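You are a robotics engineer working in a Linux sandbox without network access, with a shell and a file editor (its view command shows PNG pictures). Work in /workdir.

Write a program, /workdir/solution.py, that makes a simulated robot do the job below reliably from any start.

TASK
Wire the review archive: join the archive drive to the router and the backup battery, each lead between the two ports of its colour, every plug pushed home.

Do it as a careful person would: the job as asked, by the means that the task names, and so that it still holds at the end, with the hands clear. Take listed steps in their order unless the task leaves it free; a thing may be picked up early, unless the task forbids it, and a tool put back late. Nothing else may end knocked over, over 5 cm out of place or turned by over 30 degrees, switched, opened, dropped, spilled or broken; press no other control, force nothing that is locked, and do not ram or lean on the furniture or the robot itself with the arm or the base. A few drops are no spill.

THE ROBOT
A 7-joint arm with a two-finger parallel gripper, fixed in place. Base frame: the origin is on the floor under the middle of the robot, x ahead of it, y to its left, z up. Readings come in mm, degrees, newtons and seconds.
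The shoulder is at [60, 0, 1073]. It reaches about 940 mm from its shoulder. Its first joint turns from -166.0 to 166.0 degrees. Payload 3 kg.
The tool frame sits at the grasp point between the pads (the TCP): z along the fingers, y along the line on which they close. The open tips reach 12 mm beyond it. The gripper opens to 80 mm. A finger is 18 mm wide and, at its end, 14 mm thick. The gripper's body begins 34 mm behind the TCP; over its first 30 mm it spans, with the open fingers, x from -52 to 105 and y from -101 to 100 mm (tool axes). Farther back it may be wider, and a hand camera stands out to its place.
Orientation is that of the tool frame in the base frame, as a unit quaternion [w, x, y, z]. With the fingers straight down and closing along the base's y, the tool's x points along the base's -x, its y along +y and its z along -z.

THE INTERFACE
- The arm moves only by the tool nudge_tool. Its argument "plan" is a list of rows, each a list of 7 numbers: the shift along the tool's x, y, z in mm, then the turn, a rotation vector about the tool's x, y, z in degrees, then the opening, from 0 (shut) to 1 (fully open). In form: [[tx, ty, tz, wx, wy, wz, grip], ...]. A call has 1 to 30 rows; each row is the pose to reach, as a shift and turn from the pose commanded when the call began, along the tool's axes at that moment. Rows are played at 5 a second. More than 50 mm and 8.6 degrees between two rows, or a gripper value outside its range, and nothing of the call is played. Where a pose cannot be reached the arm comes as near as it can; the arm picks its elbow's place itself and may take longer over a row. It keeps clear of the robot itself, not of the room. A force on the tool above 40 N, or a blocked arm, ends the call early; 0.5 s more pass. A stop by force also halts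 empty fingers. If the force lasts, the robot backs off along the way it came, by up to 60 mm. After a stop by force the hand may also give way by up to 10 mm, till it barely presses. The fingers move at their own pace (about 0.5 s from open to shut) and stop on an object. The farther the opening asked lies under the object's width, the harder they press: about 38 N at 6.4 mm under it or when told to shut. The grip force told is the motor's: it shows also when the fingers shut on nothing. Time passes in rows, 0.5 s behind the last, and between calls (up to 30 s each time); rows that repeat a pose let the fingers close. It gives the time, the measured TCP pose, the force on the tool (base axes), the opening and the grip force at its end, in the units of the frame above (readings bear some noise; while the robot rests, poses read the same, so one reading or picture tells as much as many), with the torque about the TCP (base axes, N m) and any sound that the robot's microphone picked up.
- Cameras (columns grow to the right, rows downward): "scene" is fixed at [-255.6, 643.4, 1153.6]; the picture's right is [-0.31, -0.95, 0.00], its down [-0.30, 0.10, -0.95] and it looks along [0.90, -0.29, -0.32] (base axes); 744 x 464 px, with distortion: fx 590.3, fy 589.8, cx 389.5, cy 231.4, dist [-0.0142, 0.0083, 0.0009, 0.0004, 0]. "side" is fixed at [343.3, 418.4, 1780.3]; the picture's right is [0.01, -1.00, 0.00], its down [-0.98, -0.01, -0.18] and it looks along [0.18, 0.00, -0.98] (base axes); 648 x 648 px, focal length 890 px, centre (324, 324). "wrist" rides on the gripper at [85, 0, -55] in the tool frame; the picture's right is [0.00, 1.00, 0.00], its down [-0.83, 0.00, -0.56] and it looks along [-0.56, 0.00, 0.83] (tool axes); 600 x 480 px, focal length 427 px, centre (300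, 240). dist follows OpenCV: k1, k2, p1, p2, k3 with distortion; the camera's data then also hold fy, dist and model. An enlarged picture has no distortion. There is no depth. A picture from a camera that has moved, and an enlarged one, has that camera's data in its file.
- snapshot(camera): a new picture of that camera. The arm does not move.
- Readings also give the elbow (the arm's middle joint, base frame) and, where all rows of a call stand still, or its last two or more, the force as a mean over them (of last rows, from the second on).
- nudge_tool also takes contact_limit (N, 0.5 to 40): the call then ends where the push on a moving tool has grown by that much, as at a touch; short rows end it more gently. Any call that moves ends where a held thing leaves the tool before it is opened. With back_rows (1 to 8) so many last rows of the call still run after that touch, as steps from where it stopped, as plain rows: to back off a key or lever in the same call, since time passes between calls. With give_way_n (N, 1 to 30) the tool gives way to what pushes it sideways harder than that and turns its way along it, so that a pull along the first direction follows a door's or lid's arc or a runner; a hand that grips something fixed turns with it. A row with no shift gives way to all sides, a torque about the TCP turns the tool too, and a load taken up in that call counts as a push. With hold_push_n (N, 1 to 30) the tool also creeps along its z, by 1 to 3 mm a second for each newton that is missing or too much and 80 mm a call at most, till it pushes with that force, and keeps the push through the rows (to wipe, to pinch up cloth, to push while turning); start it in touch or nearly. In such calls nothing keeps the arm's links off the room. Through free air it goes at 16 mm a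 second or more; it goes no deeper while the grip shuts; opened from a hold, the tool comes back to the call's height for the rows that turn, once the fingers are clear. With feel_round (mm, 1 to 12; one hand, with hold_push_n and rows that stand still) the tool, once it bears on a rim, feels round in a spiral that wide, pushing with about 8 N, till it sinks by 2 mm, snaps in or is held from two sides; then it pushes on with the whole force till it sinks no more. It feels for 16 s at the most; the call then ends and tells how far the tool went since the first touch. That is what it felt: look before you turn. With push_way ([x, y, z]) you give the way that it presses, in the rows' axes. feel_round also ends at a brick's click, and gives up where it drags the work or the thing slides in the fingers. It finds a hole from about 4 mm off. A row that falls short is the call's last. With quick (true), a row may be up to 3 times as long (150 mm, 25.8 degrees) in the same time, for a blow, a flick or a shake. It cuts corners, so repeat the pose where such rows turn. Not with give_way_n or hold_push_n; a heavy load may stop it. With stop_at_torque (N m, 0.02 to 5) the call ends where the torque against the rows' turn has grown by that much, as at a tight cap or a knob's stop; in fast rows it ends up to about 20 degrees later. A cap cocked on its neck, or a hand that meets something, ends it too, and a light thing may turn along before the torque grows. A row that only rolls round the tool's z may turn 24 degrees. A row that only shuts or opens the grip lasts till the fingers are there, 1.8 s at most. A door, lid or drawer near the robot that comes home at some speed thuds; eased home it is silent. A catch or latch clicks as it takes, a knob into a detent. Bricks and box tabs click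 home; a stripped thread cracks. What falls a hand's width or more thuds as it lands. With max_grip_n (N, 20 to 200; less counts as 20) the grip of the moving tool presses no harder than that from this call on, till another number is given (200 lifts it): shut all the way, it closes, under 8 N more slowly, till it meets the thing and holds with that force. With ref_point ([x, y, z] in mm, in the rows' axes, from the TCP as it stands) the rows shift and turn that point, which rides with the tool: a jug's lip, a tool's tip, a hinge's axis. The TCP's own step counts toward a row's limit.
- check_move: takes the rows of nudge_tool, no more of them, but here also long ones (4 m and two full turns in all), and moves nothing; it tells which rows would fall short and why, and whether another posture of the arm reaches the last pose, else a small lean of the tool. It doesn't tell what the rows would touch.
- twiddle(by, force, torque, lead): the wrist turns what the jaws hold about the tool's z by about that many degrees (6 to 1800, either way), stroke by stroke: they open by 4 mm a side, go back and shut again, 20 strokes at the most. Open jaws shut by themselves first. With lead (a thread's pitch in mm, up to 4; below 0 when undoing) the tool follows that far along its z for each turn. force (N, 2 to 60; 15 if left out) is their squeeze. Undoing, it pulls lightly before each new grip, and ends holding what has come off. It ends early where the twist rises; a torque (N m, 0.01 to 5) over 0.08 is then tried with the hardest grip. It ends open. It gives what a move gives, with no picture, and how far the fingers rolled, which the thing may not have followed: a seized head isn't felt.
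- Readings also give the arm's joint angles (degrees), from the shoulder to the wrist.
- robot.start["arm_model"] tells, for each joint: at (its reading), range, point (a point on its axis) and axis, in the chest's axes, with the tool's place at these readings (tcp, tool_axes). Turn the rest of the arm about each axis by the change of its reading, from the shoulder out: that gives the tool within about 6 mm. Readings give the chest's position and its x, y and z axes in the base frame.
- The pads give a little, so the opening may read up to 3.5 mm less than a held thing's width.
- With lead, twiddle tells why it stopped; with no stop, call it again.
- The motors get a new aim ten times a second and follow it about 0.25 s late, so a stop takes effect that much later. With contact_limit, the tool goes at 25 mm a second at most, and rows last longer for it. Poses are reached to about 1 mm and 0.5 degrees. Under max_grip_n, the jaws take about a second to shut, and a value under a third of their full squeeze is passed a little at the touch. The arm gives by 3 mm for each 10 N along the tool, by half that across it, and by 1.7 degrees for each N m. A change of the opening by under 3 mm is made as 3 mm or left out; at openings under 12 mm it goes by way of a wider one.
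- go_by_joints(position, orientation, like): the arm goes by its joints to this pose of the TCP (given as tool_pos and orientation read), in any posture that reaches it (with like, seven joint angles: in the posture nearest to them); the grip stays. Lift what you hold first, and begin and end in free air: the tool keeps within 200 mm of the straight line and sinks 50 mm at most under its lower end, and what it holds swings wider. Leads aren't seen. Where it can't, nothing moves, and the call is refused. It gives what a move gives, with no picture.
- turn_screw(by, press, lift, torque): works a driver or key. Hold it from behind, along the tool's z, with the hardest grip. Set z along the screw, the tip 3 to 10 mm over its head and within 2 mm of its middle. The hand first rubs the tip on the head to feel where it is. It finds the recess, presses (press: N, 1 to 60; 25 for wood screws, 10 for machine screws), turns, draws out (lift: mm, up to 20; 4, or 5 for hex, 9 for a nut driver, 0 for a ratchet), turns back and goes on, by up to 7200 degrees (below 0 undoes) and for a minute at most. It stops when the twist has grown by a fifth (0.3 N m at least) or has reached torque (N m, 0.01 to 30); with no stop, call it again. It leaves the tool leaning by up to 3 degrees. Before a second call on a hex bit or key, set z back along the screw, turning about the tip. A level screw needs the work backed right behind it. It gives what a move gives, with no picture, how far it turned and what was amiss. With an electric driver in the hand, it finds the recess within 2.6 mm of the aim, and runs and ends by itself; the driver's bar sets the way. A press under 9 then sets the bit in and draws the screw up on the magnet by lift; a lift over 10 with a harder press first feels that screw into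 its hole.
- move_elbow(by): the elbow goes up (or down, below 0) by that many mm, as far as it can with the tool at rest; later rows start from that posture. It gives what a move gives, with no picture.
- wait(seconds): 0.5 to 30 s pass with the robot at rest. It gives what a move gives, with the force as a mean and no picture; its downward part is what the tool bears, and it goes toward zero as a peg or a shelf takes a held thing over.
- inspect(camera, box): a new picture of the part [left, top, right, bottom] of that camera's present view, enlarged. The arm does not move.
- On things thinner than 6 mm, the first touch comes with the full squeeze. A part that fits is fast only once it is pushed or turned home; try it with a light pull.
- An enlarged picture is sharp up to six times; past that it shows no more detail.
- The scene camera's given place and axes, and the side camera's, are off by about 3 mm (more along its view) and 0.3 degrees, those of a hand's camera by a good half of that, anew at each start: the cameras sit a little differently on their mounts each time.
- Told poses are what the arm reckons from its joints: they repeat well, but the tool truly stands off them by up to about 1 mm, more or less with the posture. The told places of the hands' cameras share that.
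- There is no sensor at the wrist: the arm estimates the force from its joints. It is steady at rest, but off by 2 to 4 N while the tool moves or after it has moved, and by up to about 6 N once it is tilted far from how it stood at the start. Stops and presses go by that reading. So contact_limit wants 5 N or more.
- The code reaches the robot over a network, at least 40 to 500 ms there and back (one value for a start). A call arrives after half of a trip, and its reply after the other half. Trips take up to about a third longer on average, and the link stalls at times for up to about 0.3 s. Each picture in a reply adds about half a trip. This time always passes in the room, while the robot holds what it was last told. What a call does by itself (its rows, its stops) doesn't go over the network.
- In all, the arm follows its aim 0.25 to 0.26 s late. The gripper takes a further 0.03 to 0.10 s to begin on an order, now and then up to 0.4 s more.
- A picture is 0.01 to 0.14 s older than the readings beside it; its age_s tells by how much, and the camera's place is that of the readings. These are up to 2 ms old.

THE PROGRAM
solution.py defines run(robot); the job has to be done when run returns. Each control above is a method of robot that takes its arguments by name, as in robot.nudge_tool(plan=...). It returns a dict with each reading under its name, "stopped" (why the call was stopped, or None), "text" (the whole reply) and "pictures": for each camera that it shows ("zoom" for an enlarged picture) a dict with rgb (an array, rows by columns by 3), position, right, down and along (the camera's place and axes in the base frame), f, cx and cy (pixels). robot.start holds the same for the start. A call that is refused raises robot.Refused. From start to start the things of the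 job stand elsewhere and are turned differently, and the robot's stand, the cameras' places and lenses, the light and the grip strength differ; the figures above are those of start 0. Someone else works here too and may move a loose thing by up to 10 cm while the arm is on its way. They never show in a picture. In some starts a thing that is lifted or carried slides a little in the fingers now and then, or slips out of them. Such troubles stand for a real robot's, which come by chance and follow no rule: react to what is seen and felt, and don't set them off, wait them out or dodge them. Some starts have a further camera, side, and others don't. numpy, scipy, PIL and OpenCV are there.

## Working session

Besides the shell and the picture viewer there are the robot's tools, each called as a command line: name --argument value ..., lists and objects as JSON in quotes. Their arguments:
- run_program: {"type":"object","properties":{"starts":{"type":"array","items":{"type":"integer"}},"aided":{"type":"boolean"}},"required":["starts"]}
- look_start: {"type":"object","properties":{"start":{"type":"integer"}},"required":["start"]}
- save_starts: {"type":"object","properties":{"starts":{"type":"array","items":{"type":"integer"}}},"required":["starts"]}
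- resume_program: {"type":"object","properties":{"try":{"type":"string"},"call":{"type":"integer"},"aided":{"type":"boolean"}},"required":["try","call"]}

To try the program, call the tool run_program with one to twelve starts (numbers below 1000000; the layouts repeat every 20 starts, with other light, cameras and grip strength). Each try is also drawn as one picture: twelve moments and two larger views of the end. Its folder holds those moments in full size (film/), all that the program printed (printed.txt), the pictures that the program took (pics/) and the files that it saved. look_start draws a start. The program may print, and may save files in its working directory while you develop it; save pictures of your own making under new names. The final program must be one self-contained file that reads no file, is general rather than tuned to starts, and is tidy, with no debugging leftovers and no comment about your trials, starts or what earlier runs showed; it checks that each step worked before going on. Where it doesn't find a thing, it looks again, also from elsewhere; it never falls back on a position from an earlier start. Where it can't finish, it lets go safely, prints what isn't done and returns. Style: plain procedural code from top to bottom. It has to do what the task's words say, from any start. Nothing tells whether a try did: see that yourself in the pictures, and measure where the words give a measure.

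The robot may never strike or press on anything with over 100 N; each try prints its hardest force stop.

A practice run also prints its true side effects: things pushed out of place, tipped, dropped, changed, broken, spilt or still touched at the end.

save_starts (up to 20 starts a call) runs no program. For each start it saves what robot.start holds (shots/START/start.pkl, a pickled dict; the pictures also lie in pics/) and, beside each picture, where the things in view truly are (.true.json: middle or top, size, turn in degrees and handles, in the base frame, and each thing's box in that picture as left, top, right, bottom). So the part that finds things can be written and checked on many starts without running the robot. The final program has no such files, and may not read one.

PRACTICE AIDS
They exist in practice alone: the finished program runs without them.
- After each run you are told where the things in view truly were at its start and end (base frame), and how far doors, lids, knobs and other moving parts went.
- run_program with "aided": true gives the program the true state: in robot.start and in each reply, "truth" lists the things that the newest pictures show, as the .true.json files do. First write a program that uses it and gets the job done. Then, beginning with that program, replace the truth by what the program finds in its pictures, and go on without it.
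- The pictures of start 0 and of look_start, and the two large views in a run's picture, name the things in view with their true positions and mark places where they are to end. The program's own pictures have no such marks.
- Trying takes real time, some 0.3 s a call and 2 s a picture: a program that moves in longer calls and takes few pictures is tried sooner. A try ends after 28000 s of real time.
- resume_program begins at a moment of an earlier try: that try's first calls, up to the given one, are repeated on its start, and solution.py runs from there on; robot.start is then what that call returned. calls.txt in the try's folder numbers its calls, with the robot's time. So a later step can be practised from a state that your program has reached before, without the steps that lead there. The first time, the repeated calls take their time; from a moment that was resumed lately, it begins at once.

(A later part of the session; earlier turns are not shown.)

View /workdir/my/all_side0.png

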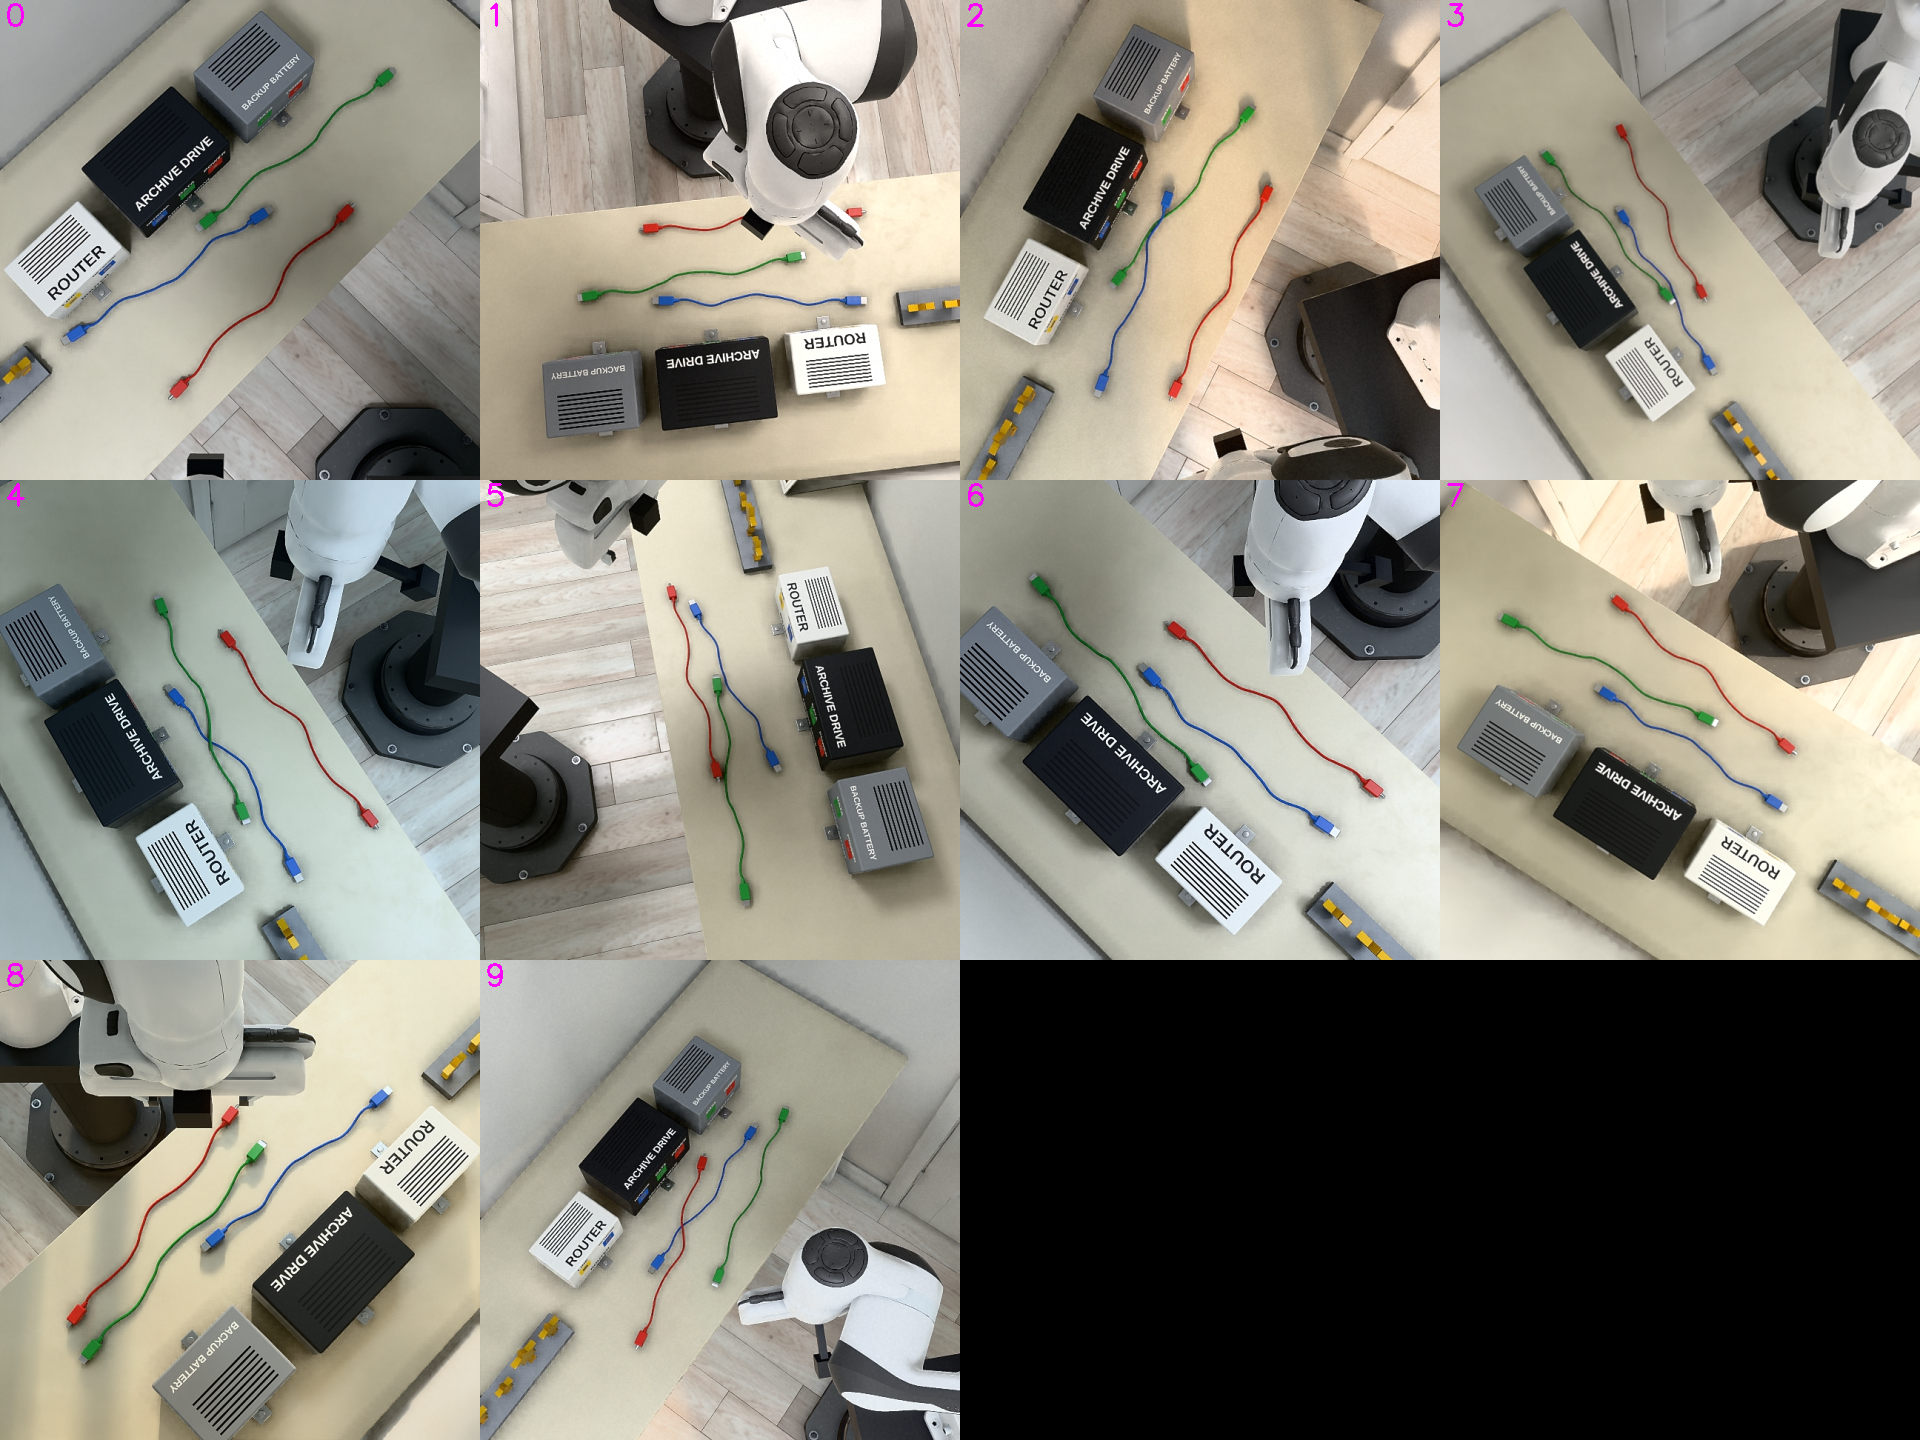

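View /workdir/my/all_side1.png

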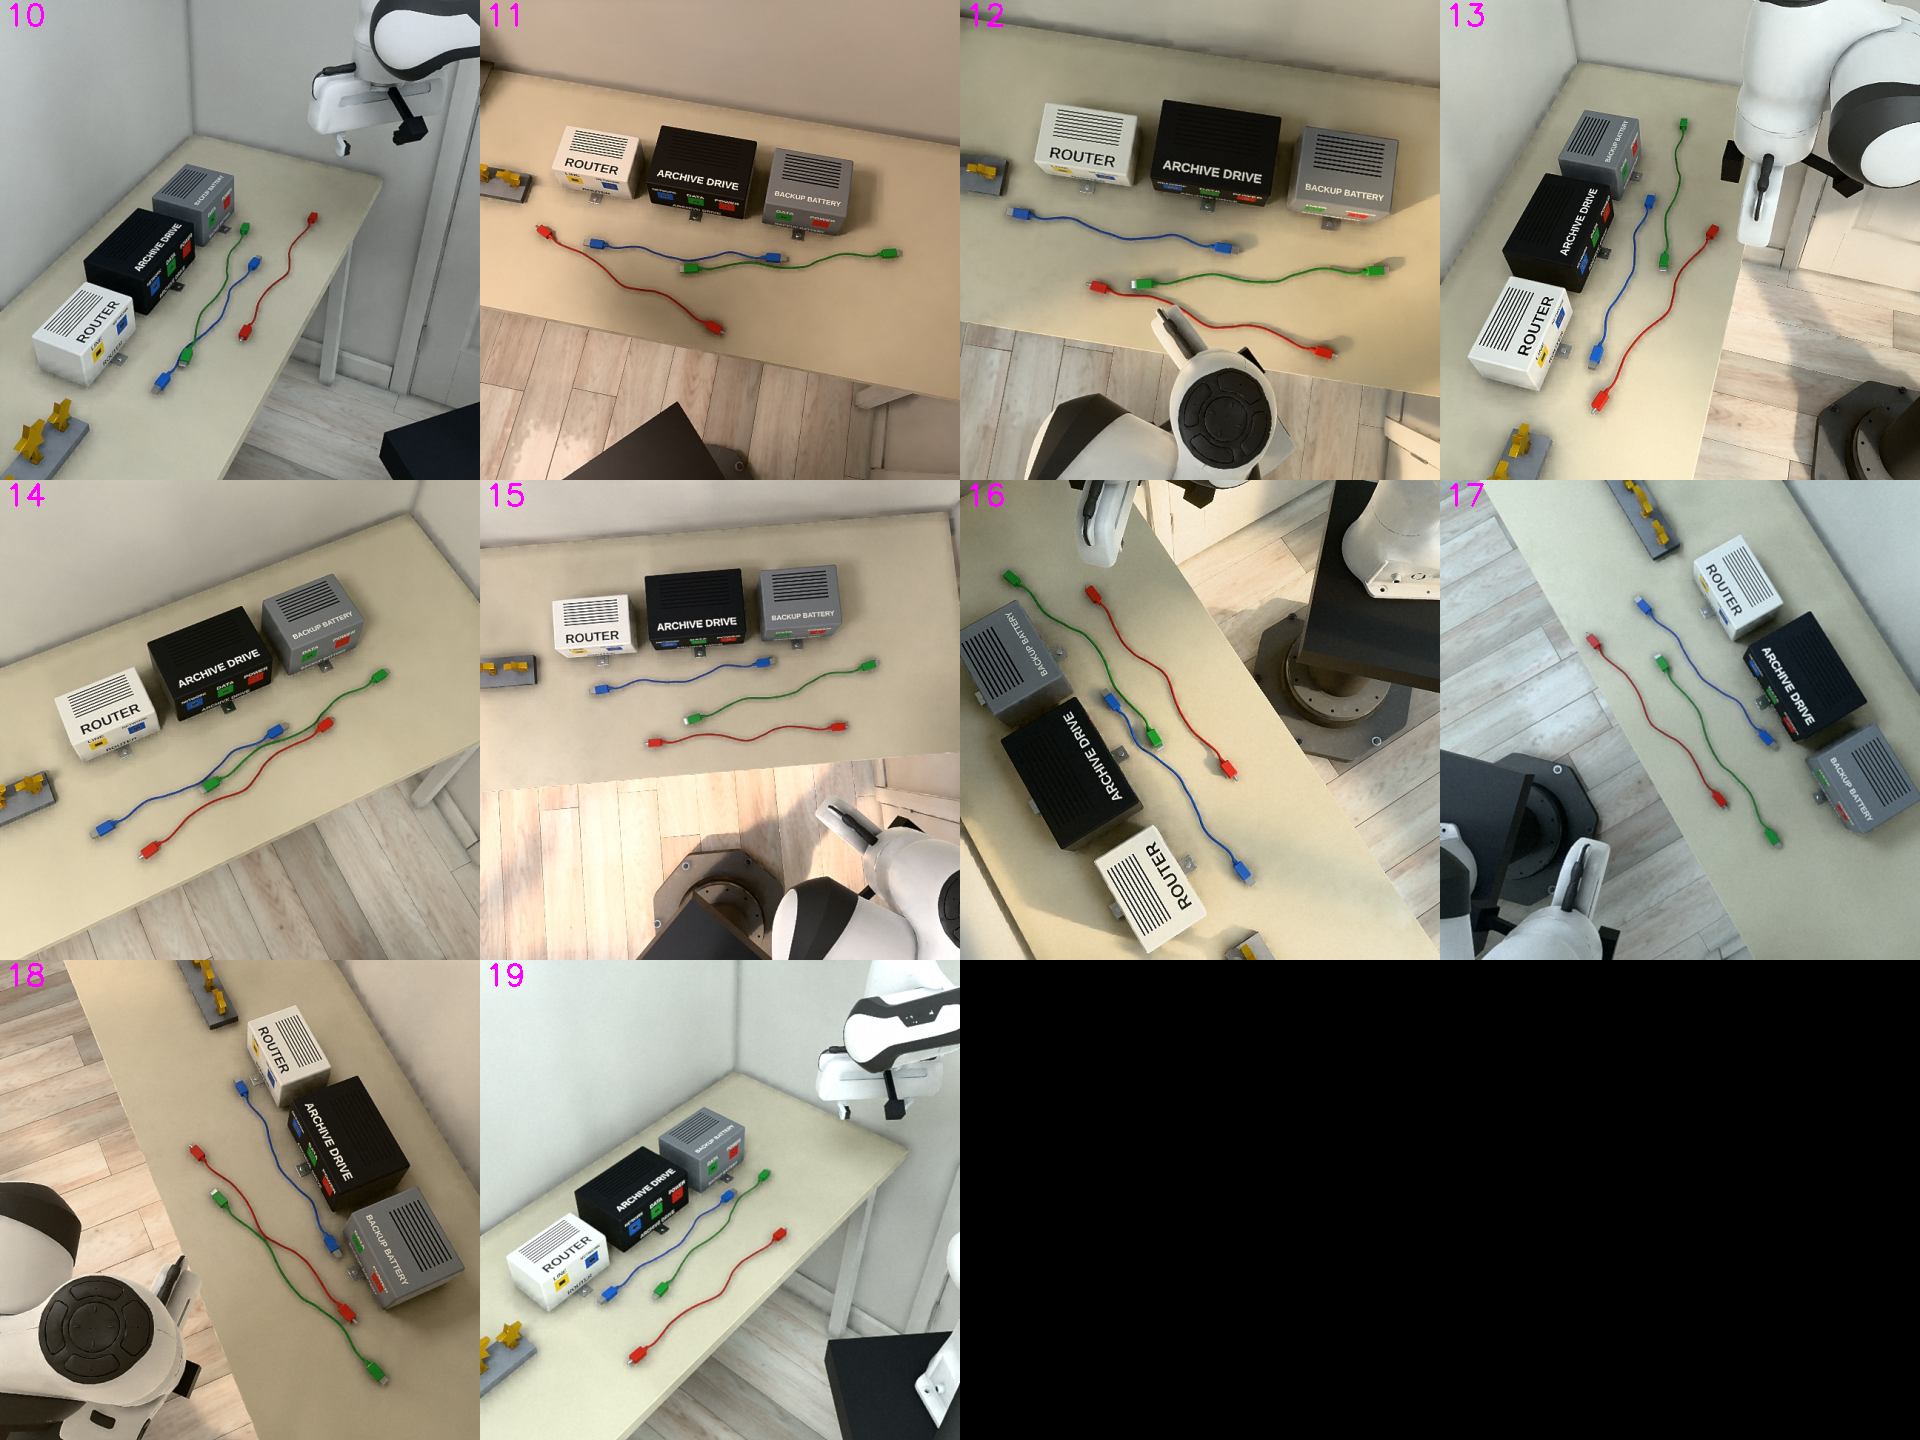

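View /workdir/my/all_wrist0.png

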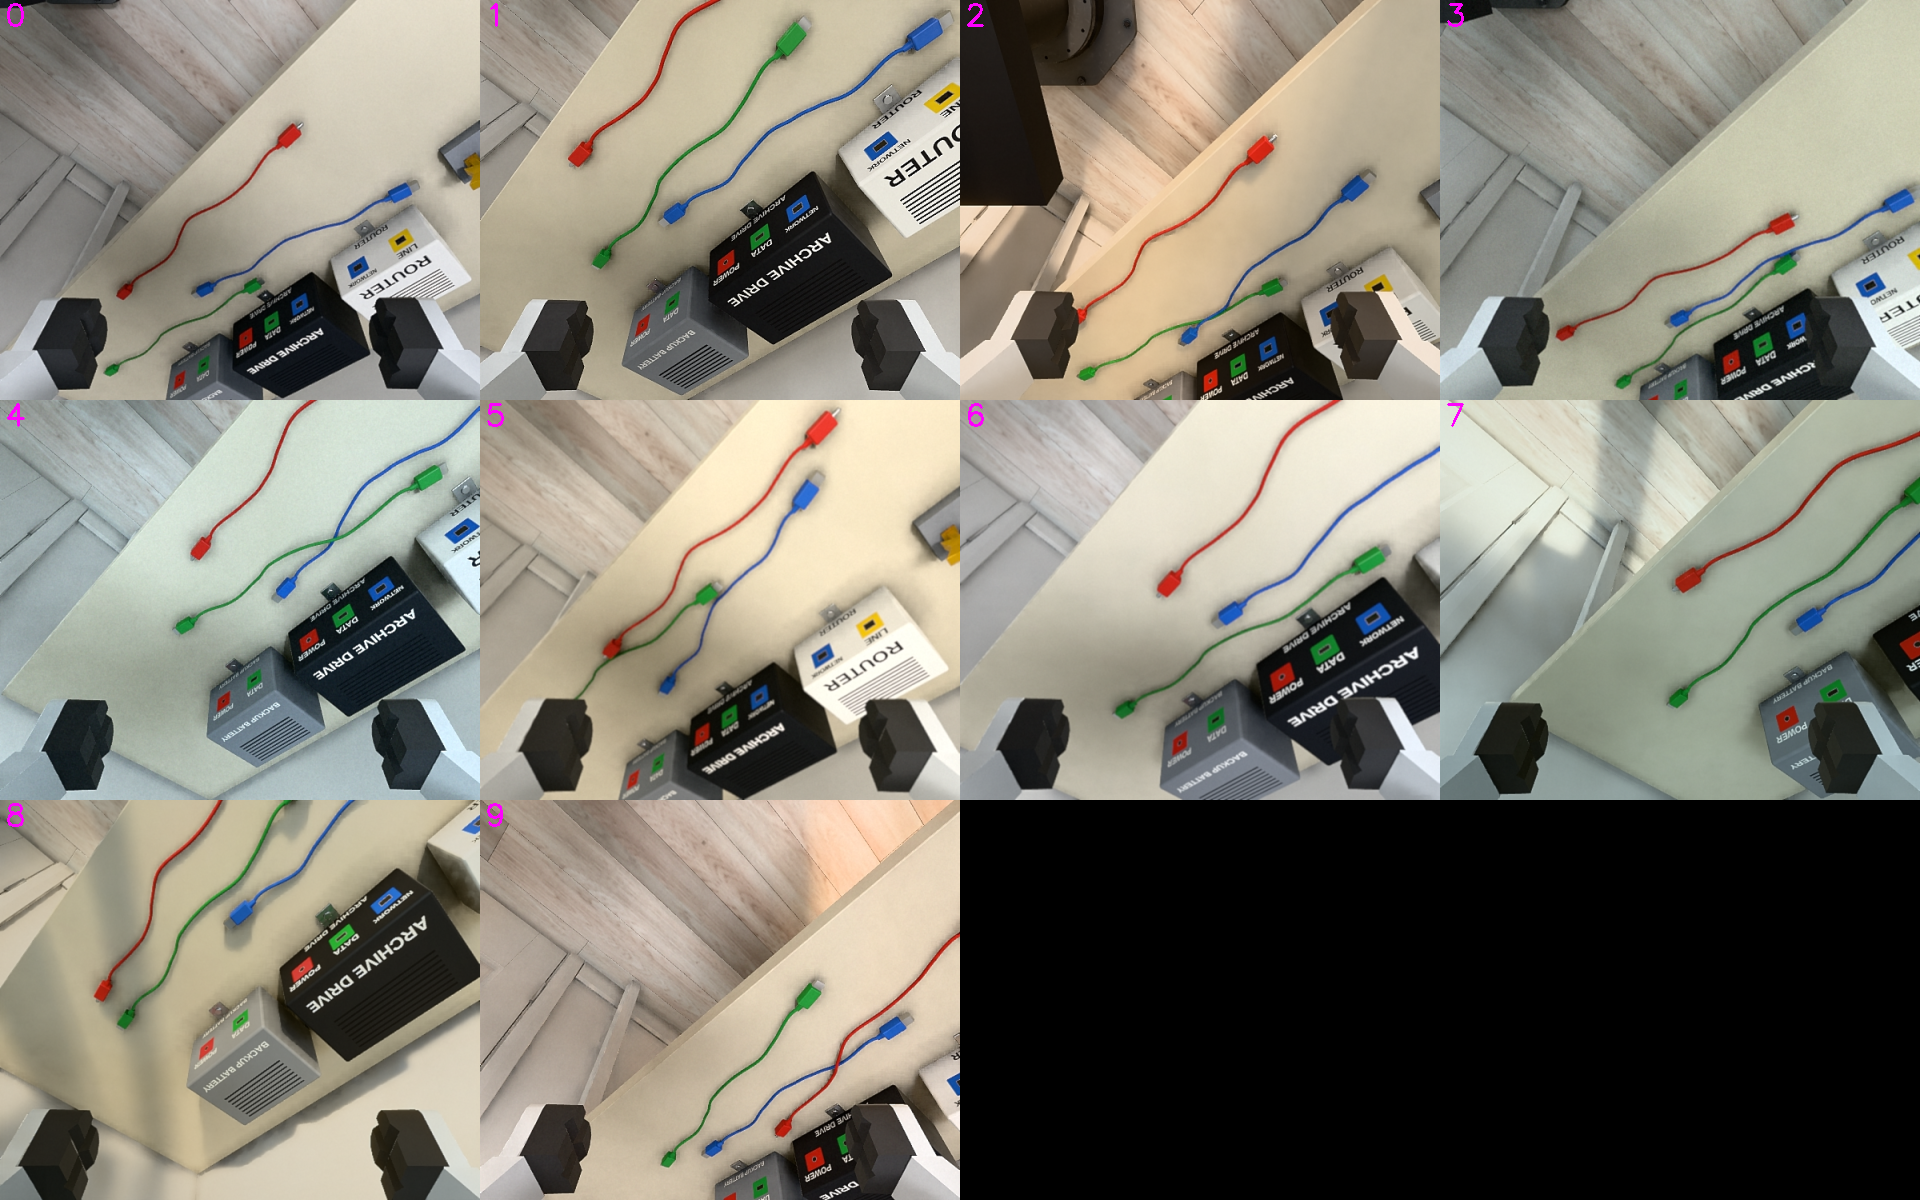

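View /workdir/my/all_scene0.png

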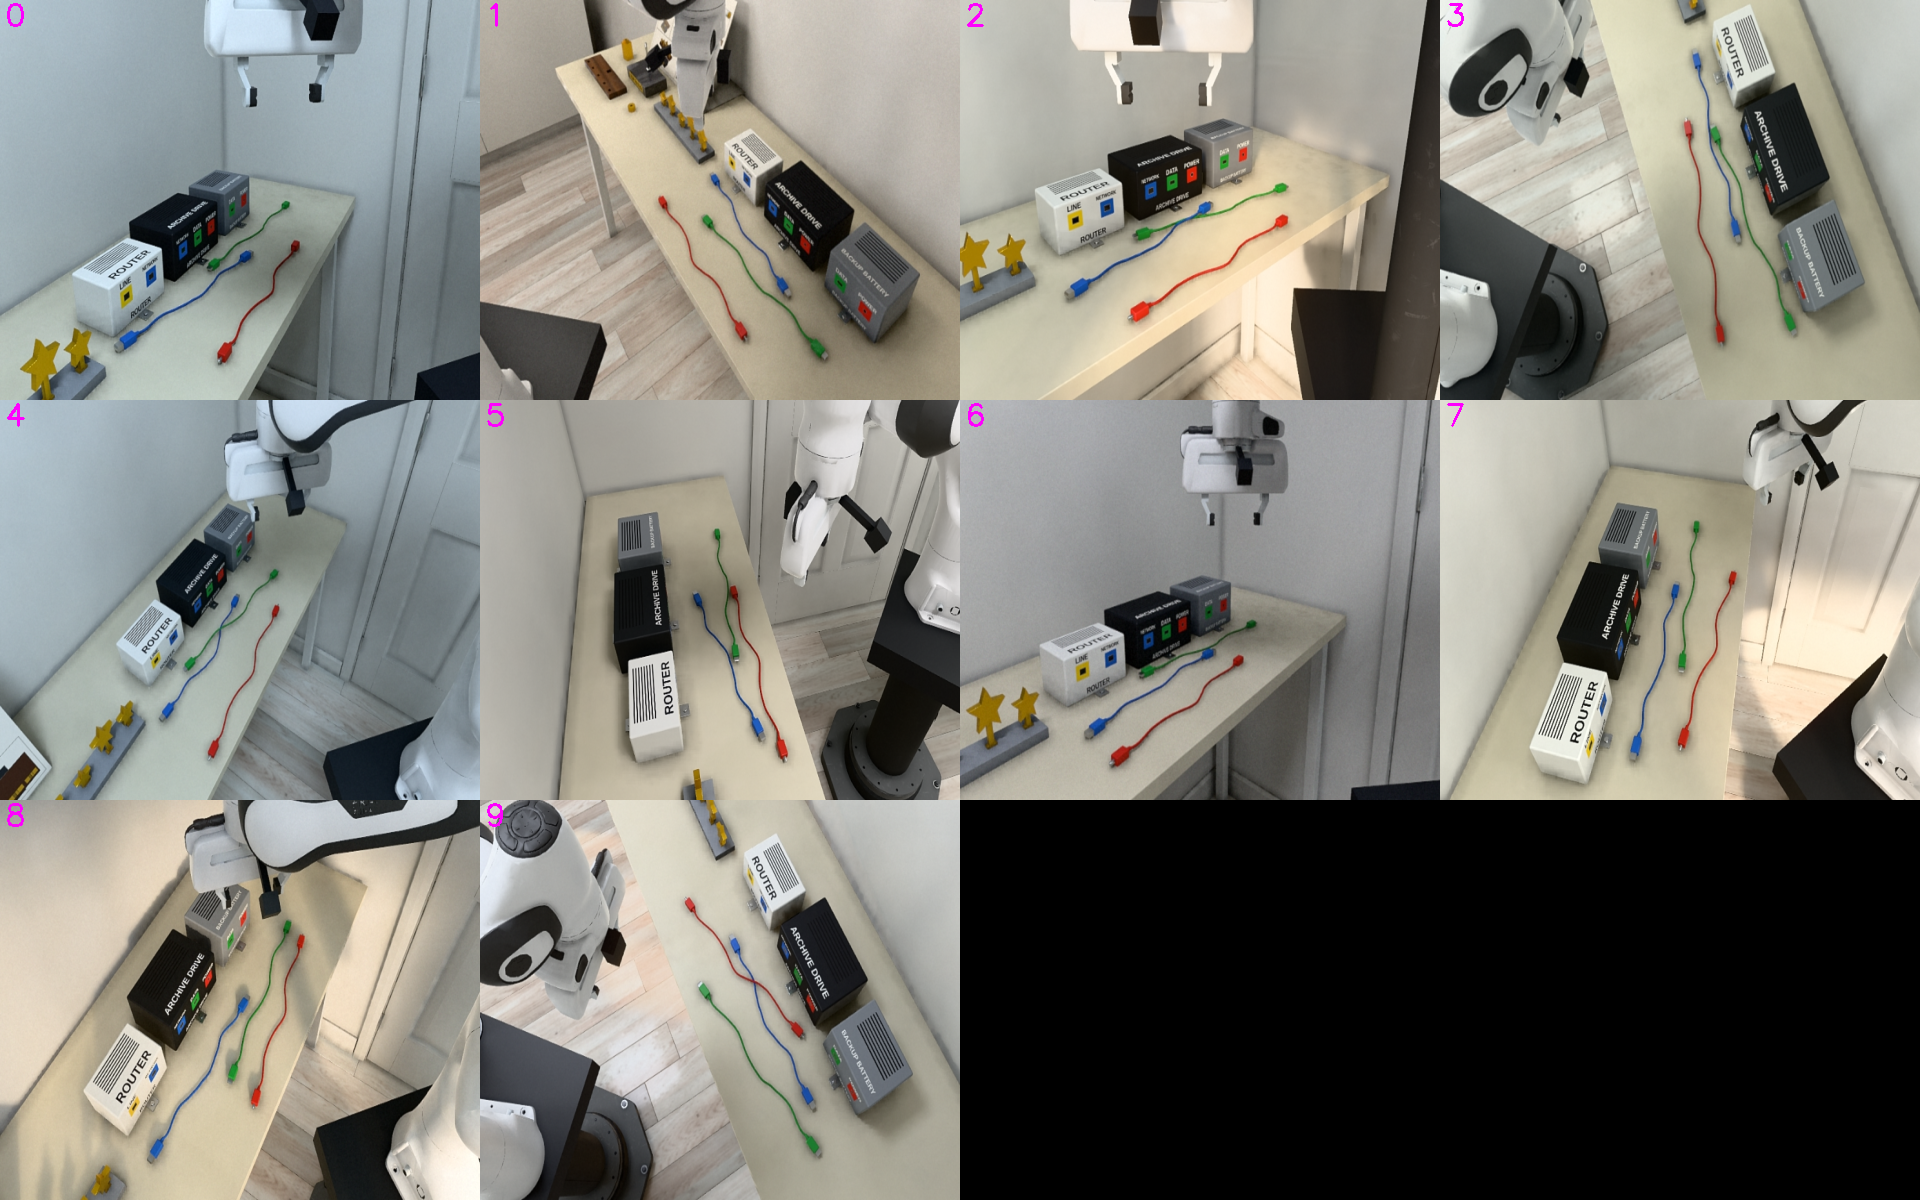

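```bash
cd /workdir; python3 -c "
import json,glob
for s in range(20):
    T={}
    for f in glob.glob(f'shots/{s}/pics/*.true.json'):
        for t in json.load(open(f))['things']:
            T[(t['name'],tuple(t.get('centre',[])))]=t
    print(s)
    for k,t in sorted(T.items()):
        if 'plug' in t['name'] : print('   ',t['name'],t['centre'],t['size'],t['yaw'],t['tilt'],t['foot_top_z'])
        elif 'lead' not in t['name'] and s<2: print('   ',t)
" | cut -c1-220
```

```text
0
    blue plug [382.0, 676.0, 746.0] [16.0, 13.0, 49.0] 34.0 90 [740.0, 753.0]
    blue plug [573.0, 388.0, 746.0] [16.0, 13.0, 49.0] -146.0 90 [740.0, 753.0]
    green plug [564.0, 472.0, 746.0] [16.0, 13.0, 45.0] 40.0 90 [740.0, 753.0]
    green plug [809.0, 180.0, 746.0] [16.0, 13.0, 45.0] -140.0 90 [740.0, 753.0]
    {'name': 'medium star', 'centre': [328.0, 747.0, 779.0], 'size': [47.0, 12.0, 70.0], 'yaw': -45.0, 'tilt': 0, 'foot_top_z': [744.0, 813.0], 'box': [98, 380, 142, 434]}
    red plug [300.0, 513.0, 746.0] [16.0, 13.0, 46.0] 47.0 90 [740.0, 753.0]
    red plug [577.0, 251.0, 746.0] [16.0, 13.0, 46.0] -133.0 90 [740.0, 753.0]
1
    blue plug [347.0, 623.0, 746.0] [16.0, 13.0, 49.0] 39.0 90 [740.0, 753.0]
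    blue plug [562.0, 353.0, 746.0] [16.0, 13.0, 49.0] -141.0 90 [740.0, 753.0]
    green plug [352.0, 489.0, 746.0] [16.0, 13.0, 45.0] 49.0 90 [740.0, 753.0]
    green plug [641.0, 240.0, 746.0] [16.0, 13.0, 45.0] -131.0 90 [740.0, 753.0]
    {'name': 'large star', 'centre': [248.0, 756.0, 790.0], 'size': [57.0, 12.0, 92.0], 'yaw': -45.0, 'tilt': 0, 'foot_top_z': [744.0, 836.0], 'box': [321, 135, 335, 162]}
    {'name': 'medium star', 'centre': [292.0, 712.0, 779.0], 'size': [47.0, 12.0, 70.0], 'yaw': -45.0, 'tilt': 0, 'foot_top_z': [744.0, 813.0], 'box': [336, 150, 353, 177]}
    red plug [215.0, 526.0, 746.0] [16.0, 13.0, 46.0] 43.0 90 [740.0, 753.0]
    red plug [476.0, 247.0, 746.0] [16.0, 13.0, 46.0] -137.0 90 [740.0, 753.0]
2
    blue plug [134.0, 593.0, 746.0] [16.0, 13.0, 49.0] 54.0 90 [740.0, 753.0]
    blue plug [412.0, 388.0, 747.0] [16.0, 13.0, 49.0] -126.0 89 [740.0, 754.0]
    green plug [300.0, 513.0, 746.0] [16.0, 13.0, 45.0] 35.0 90 [740.0, 753.0]
    green plug [519.0, 201.0, 746.0] [16.0, 13.0, 45.0] -145.0 90 [740.0, 753.0]
    red plug [87.0, 475.0, 746.0] [16.0, 13.0, 46.0] 47.0 90 [740.0, 753.0]
    red plug [366.0, 215.0, 746.0] [16.0, 13.0, 46.0] -133.0 90 [740.0, 753.0]
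3
    blue plug [348.0, 683.0, 746.0] [16.0, 13.0, 49.0] 39.0 90 [740.0, 753.0]
    blue plug [563.0, 414.0, 746.0] [16.0, 13.0, 49.0] -141.0 90 [740.0, 753.0]
    green plug [451.0, 561.0, 746.0] [16.0, 13.0, 45.0] 49.0 90 [740.0, 753.0]
    green plug [739.0, 312.0, 746.0] [16.0, 13.0, 45.0] -131.0 90 [740.0, 753.0]
    red plug [383.0, 545.0, 746.0] [16.0, 13.0, 46.0] 34.0 90 [740.0, 753.0]
    red plug [598.0, 230.0, 746.0] [16.0, 13.0, 46.0] -146.0 90 [740.0, 753.0]
4
    blue plug [334.0, 584.0, 746.0] [16.0, 13.0, 49.0] 41.0 90 [740.0, 753.0]
    blue plug [585.0, 354.0, 746.0] [16.0, 13.0, 49.0] -127.0 90 [740.0, 753.0]
    green plug [433.0, 516.0, 746.0] [16.0, 13.0, 45.0] 35.0 90 [740.0, 753.0]
    green plug [650.0, 203.0, 746.0] [16.0, 13.0, 45.0] -145.0 90 [740.0, 753.0]
    red plug [230.0, 481.0, 746.0] [16.0, 13.0, 46.0] 50.0 90 [740.0, 753.0]
    red plug [523.0, 236.0, 746.0] [16.0, 13.0, 46.0] -130.0 90 [740.0, 753.0]
5
    blue plug [323.0, 547.0, 746.0] [16.0, 13.0, 49.0] 59.0 90 [740.0, 753.0]
    blue plug [618.0, 368.0, 746.0] [16.0, 13.0, 49.0] -121.0 90 [740.0, 753.0]
    green plug [451.0, 435.0, 746.0] [16.0, 13.0, 45.0] 41.0 90 [740.0, 753.0]
    green plug [699.0, 146.0, 746.0] [16.0, 13.0, 45.0] -139.0 90 [740.0, 753.0]
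    red plug [261.0, 553.0, 746.0] [16.0, 13.0, 46.0] 47.0 90 [740.0, 753.0]
    red plug [542.0, 295.0, 746.0] [16.0, 13.0, 46.0] -133.0 90 [740.0, 753.0]
6
    blue plug [330.0, 628.0, 746.0] [16.0, 13.0, 49.0] 54.0 90 [740.0, 753.0]
    blue plug [584.0, 396.0, 746.0] [16.0, 13.0, 49.0] -139.0 90 [740.0, 753.0]
    green plug [514.0, 546.0, 746.0] [16.0, 13.0, 45.0] 39.0 90 [740.0, 753.0]
    green plug [753.0, 249.0, 746.0] [16.0, 13.0, 45.0] -141.0 90 [740.0, 753.0]
    red plug [255.0, 576.0, 746.0] [16.0, 13.0, 46.0] 49.0 90 [740.0, 753.0]
    red plug [543.0, 326.0, 746.0] [16.0, 13.0, 46.0] -131.0 90 [740.0, 753.0]
7
    blue plug [331.0, 452.0, 746.0] [16.0, 13.0, 49.0] 44.0 90 [740.0, 753.0]
    blue plug [572.0, 205.0, 746.0] [16.0, 13.0, 49.0] -136.0 90 [740.0, 753.0]
    green plug [414.0, 285.0, 746.0] [16.0, 13.0, 45.0] 51.0 90 [740.0, 753.0]
    green plug [709.0, 44.0, 746.0] [16.0, 13.0, 45.0] -129.0 90 [740.0, 753.0]
    red plug [289.0, 362.0, 746.0] [16.0, 13.0, 46.0] 36.0 90 [740.0, 753.0]
    red plug [515.0, 55.0, 746.0] [16.0, 13.0, 46.0] -144.0 90 [740.0, 753.0]
8
    blue plug [221.0, 571.0, 746.0] [16.0, 13.0, 49.0] 41.0 90 [740.0, 753.0]
    blue plug [448.0, 311.0, 746.0] [16.0, 13.0, 49.0] -139.0 90 [740.0, 753.0]
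    green plug [312.0, 373.0, 746.0] [16.0, 13.0, 45.0] 51.0 90 [740.0, 753.0]
    green plug [609.0, 136.0, 746.0] [16.0, 13.0, 45.0] -129.0 90 [740.0, 753.0]
    red plug [250.0, 334.0, 746.0] [16.0, 13.0, 46.0] 54.0 90 [740.0, 753.0]
    red plug [560.0, 111.0, 746.0] [16.0, 13.0, 46.0] -126.0 90 [740.0, 753.0]
9
    blue plug [430.0, 537.0, 746.0] [16.0, 13.0, 49.0] 46.0 90 [740.0, 753.0]
    blue plug [682.0, 303.0, 746.0] [16.0, 13.0, 49.0] -132.0 90 [740.0, 753.0]
    green plug [384.0, 422.0, 746.0] [16.0, 13.0, 45.0] 59.0 90 [740.0, 753.0]
    green plug [711.0, 226.0, 746.0] [16.0, 13.0, 45.0] -121.0 90 [740.0, 753.0]
    red plug [288.0, 587.0, 746.0] [16.0, 13.0, 46.0] 57.0 90 [740.0, 753.0]
    red plug [628.0, 416.0, 746.0] [16.0, 13.0, 46.0] -115.0 90 [740.0, 753.0]
10
    blue plug [370.0, 513.0, 746.0] [16.0, 13.0, 49.0] 43.0 90 [740.0, 753.0]
    blue plug [605.0, 260.0, 746.0] [16.0, 13.0, 49.0] -137.0 90 [740.0, 753.0]
    green plug [411.0, 459.0, 747.0] [16.0, 13.0, 45.0] 55.0 89 [740.0, 754.0]
    green plug [721.0, 238.0, 746.0] [16.0, 13.0, 45.0] -125.0 90 [740.0, 753.0]
    red plug [430.0, 345.0, 746.0] [16.0, 13.0, 46.0] 47.0 90 [740.0, 753.0]
    red plug [708.0, 84.0, 746.0] [16.0, 13.0, 46.0] -133.0 90 [740.0, 753.0]
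11
    blue plug [189.0, 551.0, 746.0] [16.0, 13.0, 49.0] 48.0 90 [740.0, 753.0]
    blue plug [458.0, 336.0, 746.0] [16.0, 13.0, 49.0] -128.0 90 [740.0, 753.0]
    green plug [314.0, 406.0, 746.0] [16.0, 13.0, 45.0] 59.0 90 [740.0, 753.0]
    green plug [647.0, 220.0, 746.0] [16.0, 13.0, 45.0] -119.0 90 [740.0, 753.0]
    red plug [117.0, 629.0, 746.0] [16.0, 13.0, 46.0] 20.0 90 [740.0, 753.0]
    red plug [288.0, 287.0, 746.0] [16.0, 13.0, 46.0] -154.0 90 [740.0, 753.0]
12
    blue plug [331.0, 595.0, 746.0] [16.0, 13.0, 49.0] 44.0 90 [740.0, 753.0]
    blue plug [572.0, 348.0, 746.0] [16.0, 13.0, 49.0] -136.0 90 [740.0, 753.0]
    green plug [431.0, 378.0, 746.0] [16.0, 13.0, 45.0] 57.0 90 [740.0, 753.0]
    green plug [750.0, 171.0, 746.0] [16.0, 13.0, 45.0] -123.0 90 [740.0, 753.0]
    red plug [367.0, 418.0, 746.0] [16.0, 13.0, 46.0] 38.0 90 [740.0, 753.0]
    red plug [601.0, 116.0, 746.0] [16.0, 13.0, 46.0] -142.0 90 [740.0, 753.0]
13
    blue plug [712.0, 182.0, 746.0] [16.0, 13.0, 49.0] 1.0 90 [740.0, 753.0]
    blue plug [721.0, -163.0, 746.0] [16.0, 13.0, 49.0] -179.0 90 [740.0, 753.0]
    green plug [654.0, -28.0, 746.0] [16.0, 13.0, 45.0] 9.0 90 [740.0, 753.0]
    green plug [712.0, -404.0, 746.0] [16.0, 13.0, 45.0] -171.0 90 [740.0, 753.0]
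    red plug [582.0, -117.0, 746.0] [16.0, 13.0, 46.0] 165.0 90 [740.0, 753.0]
    red plug [680.0, 251.0, 746.0] [16.0, 13.0, 46.0] -15.0 90 [740.0, 753.0]
14
    blue plug [342.0, 577.0, 746.0] [16.0, 13.0, 49.0] 51.0 90 [740.0, 753.0]
    blue plug [610.0, 360.0, 746.0] [16.0, 13.0, 49.0] -129.0 90 [740.0, 753.0]
    green plug [476.0, 435.0, 746.0] [16.0, 13.0, 45.0] 54.0 90 [740.0, 753.0]
    green plug [785.0, 212.0, 746.0] [16.0, 13.0, 45.0] -126.0 90 [740.0, 753.0]
    red plug [334.0, 490.0, 746.0] [16.0, 13.0, 46.0] 57.0 90 [740.0, 753.0]
    red plug [653.0, 280.0, 746.0] [16.0, 13.0, 46.0] -123.0 90 [740.0, 753.0]
15
    blue plug [364.0, 635.0, 746.0] [16.0, 13.0, 49.0] 50.0 90 [740.0, 753.0]
    blue plug [627.0, 412.0, 746.0] [16.0, 13.0, 49.0] -130.0 90 [740.0, 753.0]
    green plug [443.0, 447.0, 746.0] [16.0, 13.0, 45.0] 57.0 90 [740.0, 753.0]
    green plug [763.0, 241.0, 746.0] [16.0, 13.0, 45.0] -123.0 90 [740.0, 753.0]
    red plug [352.0, 477.0, 746.0] [16.0, 13.0, 46.0] 45.0 90 [740.0, 753.0]
    red plug [623.0, 208.0, 746.0] [16.0, 13.0, 46.0] -135.0 90 [740.0, 753.0]
16
    blue plug [186.0, 595.0, 746.0] [16.0, 13.0, 49.0] 51.0 90 [740.0, 753.0]
    blue plug [452.0, 376.0, 746.0] [16.0, 13.0, 49.0] -129.0 90 [740.0, 753.0]
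    green plug [369.0, 421.0, 746.0] [16.0, 13.0, 45.0] 44.0 90 [740.0, 753.0]
    green plug [677.0, 202.0, 746.0] [16.0, 13.0, 45.0] -117.0 90 [740.0, 753.0]
    red plug [240.0, 444.0, 746.0] [16.0, 13.0, 46.0] 50.0 90 [740.0, 753.0]
    red plug [533.0, 199.0, 746.0] [16.0, 13.0, 46.0] -130.0 90 [740.0, 753.0]
17
    blue plug [292.0, 582.0, 746.0] [16.0, 13.0, 49.0] 57.0 90 [740.0, 753.0]
    blue plug [582.0, 394.0, 746.0] [16.0, 13.0, 49.0] -123.0 90 [740.0, 753.0]
    green plug [356.0, 482.0, 746.0] [16.0, 13.0, 45.0] 47.0 90 [740.0, 753.0]
    green plug [634.0, 221.0, 746.0] [16.0, 13.0, 45.0] -133.0 90 [740.0, 753.0]
    red plug [218.0, 491.0, 746.0] [16.0, 13.0, 46.0] 53.0 90 [740.0, 753.0]
    red plug [524.0, 263.0, 746.0] [16.0, 13.0, 46.0] -127.0 90 [740.0, 753.0]
18
    blue plug [287.0, 679.0, 746.0] [16.0, 13.0, 49.0] 48.0 90 [740.0, 753.0]
    blue plug [545.0, 449.0, 746.0] [16.0, 13.0, 49.0] -132.0 90 [740.0, 753.0]
    green plug [336.0, 455.0, 746.0] [16.0, 13.0, 45.0] 62.0 90 [740.0, 753.0]
    green plug [674.0, 278.0, 746.0] [16.0, 13.0, 45.0] -118.0 90 [740.0, 753.0]
    red plug [264.0, 523.0, 746.0] [16.0, 13.0, 46.0] 63.0 90 [740.0, 753.0]
    red plug [604.0, 349.0, 746.0] [16.0, 13.0, 46.0] -117.0 90 [740.0, 753.0]
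19
    blue plug [290.0, 594.0, 746.0] [16.0, 13.0, 49.0] 45.0 90 [740.0, 753.0]
    blue plug [536.0, 353.0, 746.0] [16.0, 13.0, 49.0] -135.0 90 [740.0, 753.0]
    green plug [293.0, 499.0, 746.0] [16.0, 13.0, 45.0] 53.0 90 [740.0, 753.0]
    green plug [596.0, 268.0, 746.0] [16.0, 13.0, 45.0] -127.0 90 [740.0, 753.0]
    red plug [156.0, 541.0, 746.0] [16.0, 13.0, 46.0] 43.0 90 [740.0, 753.0]
    red plug [415.0, 261.0, 746.0] [16.0, 13.0, 46.0] -137.0 90 [740.0, 753.0]
```

```bash
cd /workdir; cat > my/geo.py <<'E'
import numpy as np, cv2, pickle, json, glob
def ray(c,uv):
    uv=np.asarray(uv,float).reshape(-1,2)
    if 'dist' in c:
        K=np.array([[c['f'],0,c['cx']],[0,c.get('fy',c['f']),c['cy']],[0,0,1]])
        n=cv2.undistortPoints(uv.reshape(-1,1,2),K,np.array(c['dist'],float)).reshape(-1,2)
    else: n=(uv-[c['cx'],c['cy']])/c['f']
    d=n[:,:1]*np.array(c['right'])+n[:,1:]*np.array(c['down'])+np.array(c['along'])
    return d/np.linalg.norm(d,axis=1,keepdims=True)
def tri(obs):
    A=np.zeros((3,3));b=np.zeros(3)
    for c,uv in obs:
        d=ray(c,uv)[0];M=np.eye(3)-np.outer(d,d);A+=M;b+=M@np.array(c['position'])
    return np.linalg.solve(A,b)
def onz(c,uv,z):
    d=ray(c,uv);p=np.array(c['position'])
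    return p+d*((z-p[2])/d[:,2:3])
def start(s): return pickle.load(open(f'/workdir/shots/{s}/start.pkl','rb'))
E
python3 -c "
import sys; sys.path.insert(0,'my')
from geo import *
np.set_printoptions(precision=1,suppress=True)
P=start(0)['pictures']
for n,a,b in [('line',(196,343),(501,290)),('rnet',(235,321),(447,321)),('anet',(284,289),(374,365)),('adata',(307,276),(339,386)),('apow',(326,264),(307,408)),('bdata',(360,243),(254,440)),('bpow',(378,231),(224,462))]:
    print(n,tri([(P['scene'],a),(P['wrist'],b)]))
print(tri([(P['scene'],(162,330)),(P['side'],(70,428))]))
print(tri([(P['scene'],(260,277)),(P['side'],(192,308))]))
print(json.load(open('shots/0/pics/000_scene.true.json')))
"

```

```text
line [430.  671.7 790.8]
rnet [478.7 621.8 789.4]
anet [554.9 544.5 791.9]
adata [599.2 502.5 789.8]
apow [656.1 460.4 783.6]
bdata [729.6 381.3 787.5]
bpow [793.3 328.8 785.6]
[404.4 698.6 825.6]
[537.4 572.6 822.2]
{'time_s': 0.0, 'things': [{'name': 'blue lead', 'centre': [477.0, 531.0, 743.0], 'corners': [[395.0, 657.0, 746.0], [560.0, 407.0, 746.0], [560.0, 407.0, 746.0], [395.0, 657.0, 746.0]], 'top_z': 746.0, 'box': [215, 301, 372, 387]}, {'name': 'blue plug', 'centre': [382.0, 676.0, 746.0], 'size': [16.0, 13.0, 49.0], 'yaw': 34.0, 'tilt': 90, 'foot_top_z': [740.0, 753.0], 'box': [176, 383, 216, 408]}, {'name': 'blue plug', 'centre': [573.0, 388.0, 746.0], 'size': [16.0, 13.0, 49.0], 'yaw': -146.0, 'tilt': 90, 'foot_top_z': [740.0, 753.0], 'box': [370, 289, 393, 305]}, {'name': 'green lead', 'centre': [688.0, 326.0, 743.0], 'corners': [[577.0, 456.0, 746.0], [796.0, 195.0, 746.0], [796.0, 195.0, 746.0], [577.0, 456.0, 746.0]], 'top_z': 746.0, 'box': [342, 240, 439, 302]}, {'name': 'green plug', 'centre': [564.0, 472.0, 746.0], 'size': [16.0, 13.0, 45.0], 'yaw': 40.0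, 'tilt': 90, 'foot_top_z': [740.0, 753.0], 'box': [320, 300, 342, 314]}, {'name': 'green plug', 'centre': [809.0, 180.0, 746.0], 'size': [16.0, 13.0, 45.0], 'yaw': -140.0, 'tilt': 90, 'foot_top_z': [740.0, 753.0], 'box': [436, 233, 450, 243]}, {'name': 'red lead', 'centre': [440.0, 383.0, 743.0], 'corners': [[315.0, 499.0, 746.0], [315.0, 499.0, 746.0], [562.0, 265.0, 746.0], [562.0, 265.0, 746.0]], 'top_z': 746.0, 'box': [359, 289, 455, 399]}, {'name': 'red plug', 'centre': [300.0, 513.0, 746.0], 'size': [16.0, 13.0, 46.0], 'yaw': 47.0, 'tilt': 90, 'foot_top_z': [740.0, 753.0], 'box': [337, 396, 360, 421]}, {'name': 'red plug', 'centre': [577.0, 251.0, 746.0], 'size': [16.0, 13.0, 46.0], 'yaw': -133.0, 'tilt': 90, 'foot_top_z': [740.0, 753.0], 'box': [451, 278, 465, 292]}, {'name': 'medium star', 'centre': [328.0, 747.0, 779.0], 'size': [47.0, 12.0, 70.0], 'yaw': -45.0, 'tilt': 0, 'foot_top_z': [744.0, 813.0], 'box': [98, 380, 142, 434]}]}
```

```bash
cd /workdir; cat > my/base.py <<'E'
import numpy as np, cv2, pickle
from scipy.spatial.transform import Rotation as Rot
UP=np.array([0,0,1.])
def unit(v): v=np.asarray(v,float); return v/np.linalg.norm(v)
def pose(r):
    w,x,y,z=r['orientation']; return np.array(r['tool_pos'],float),Rot.from_quat([x,y,z,w]).as_matrix()
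def frame(ahead,tilt):
    a=unit([ahead[0],ahead[1],0]);t=np.radians(tilt)
    z=a*np.sin(t)-UP*np.cos(t);x=a*np.cos(t)+UP*np.sin(t)
    return np.column_stack([x,np.cross(z,x),z])
S={}
def go(robot,p,R,grip,step=40,turn=8,**kw):
    while True:
        p0,R0=pose(S['r']);d=R0.T@(p-p0);w=np.degrees(Rot.from_matrix(R0.T@R).as_rotvec())
        n=int(max(1,np.ceil(np.linalg.norm(d)/step),np.ceil(np.linalg.norm(w)/turn)))
        rows=[[*(d*k/n),*(w*k/n),grip] for k in range(1,min(n,30)+1)]
        S['r']=robot.nudge_tool(plan=[[float(v) for v in r] for r in rows],**kw)
        if n<=30 or S['r']['stopped']: return S['r']
def quat(R):
    x,y,z,w=Rot.from_matrix(R).as_quat();return [float(w),float(x),float(y),float(z)]
E
cat my/base.py > solution.py; cat >> solution.py <<'E'
def run(robot):
    S['r']=robot.start
    r=robot.inspect(camera='scene',box=[300,0,580,150]); print(r['text'],{k:{a:b for a,b in v.items() if a!='rgb'} for k,v in r['pictures'].items()})
    n=unit([.7,.7,0])
    # camera ahead
    R=frame(n,45)
    r=robot.go_by_joints(position=[400,350,1000],orientation=quat(R));S['r']=r;print(r['text'])
    for port in [[478.7,621.8,789.4],[599,502,789],[656,460,789]]:
        R=frame(n,70)
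        p=np.array(port)-n*140+UP*40
        r=go(robot,p+UP*60,R,1.0);print(r['text'],r['pictures'].keys())
        r=go(robot,p+UP*20,R,1.0);print(r['text'])
        c=robot.snapshot(camera='wrist')['pictures']['wrist']
        d=np.array(port)-c['position'];u=c['cx']+c['f']*d@c['right']/(d@c['along']);v=c['cy']+c['f']*d@c['down']/(d@c['along'])
        r=robot.inspect(camera='wrist',box=[int(u-60),int(v-50),int(u+60),int(v+50)])
        print(r['text'],{k:{a:(b if a!='rgb' else b.shape) for a,b in v.items()} for k,v in r['pictures'].items()})
        robot.snapshot(camera='scene')
    for plug,yaw in [([300,513,746],47),([573,388,746],-146),([564,472,746],40)]:
        a=np.array([-np.sin(np.radians(yaw)),np.cos(np.radians(yaw)),0])
        R=frame(n,30)
        r=go(robot,np.array(plug)-n*40+UP*160,R,1.0)
        r=go(robot,np.array(plug)-n*60+UP*70,R,1.0);print(r['text'])
        c=robot.snapshot(camera='wrist')['pictures']['wrist']
        d=np.array(plug)-c['position'];u=c['cx']+c['f']*d@c['right']/(d@c['along']);v=c['cy']+c['f']*d@c['down']/(d@c['along'])
        r=robot.inspect(camera='wrist',box=[int(u-90),int(v-70),int(u+90),int(v+70)])
        r=go(robot,np.array(plug)-n*40+UP*160,R,1.0)
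E
```

```text
(no output)
```

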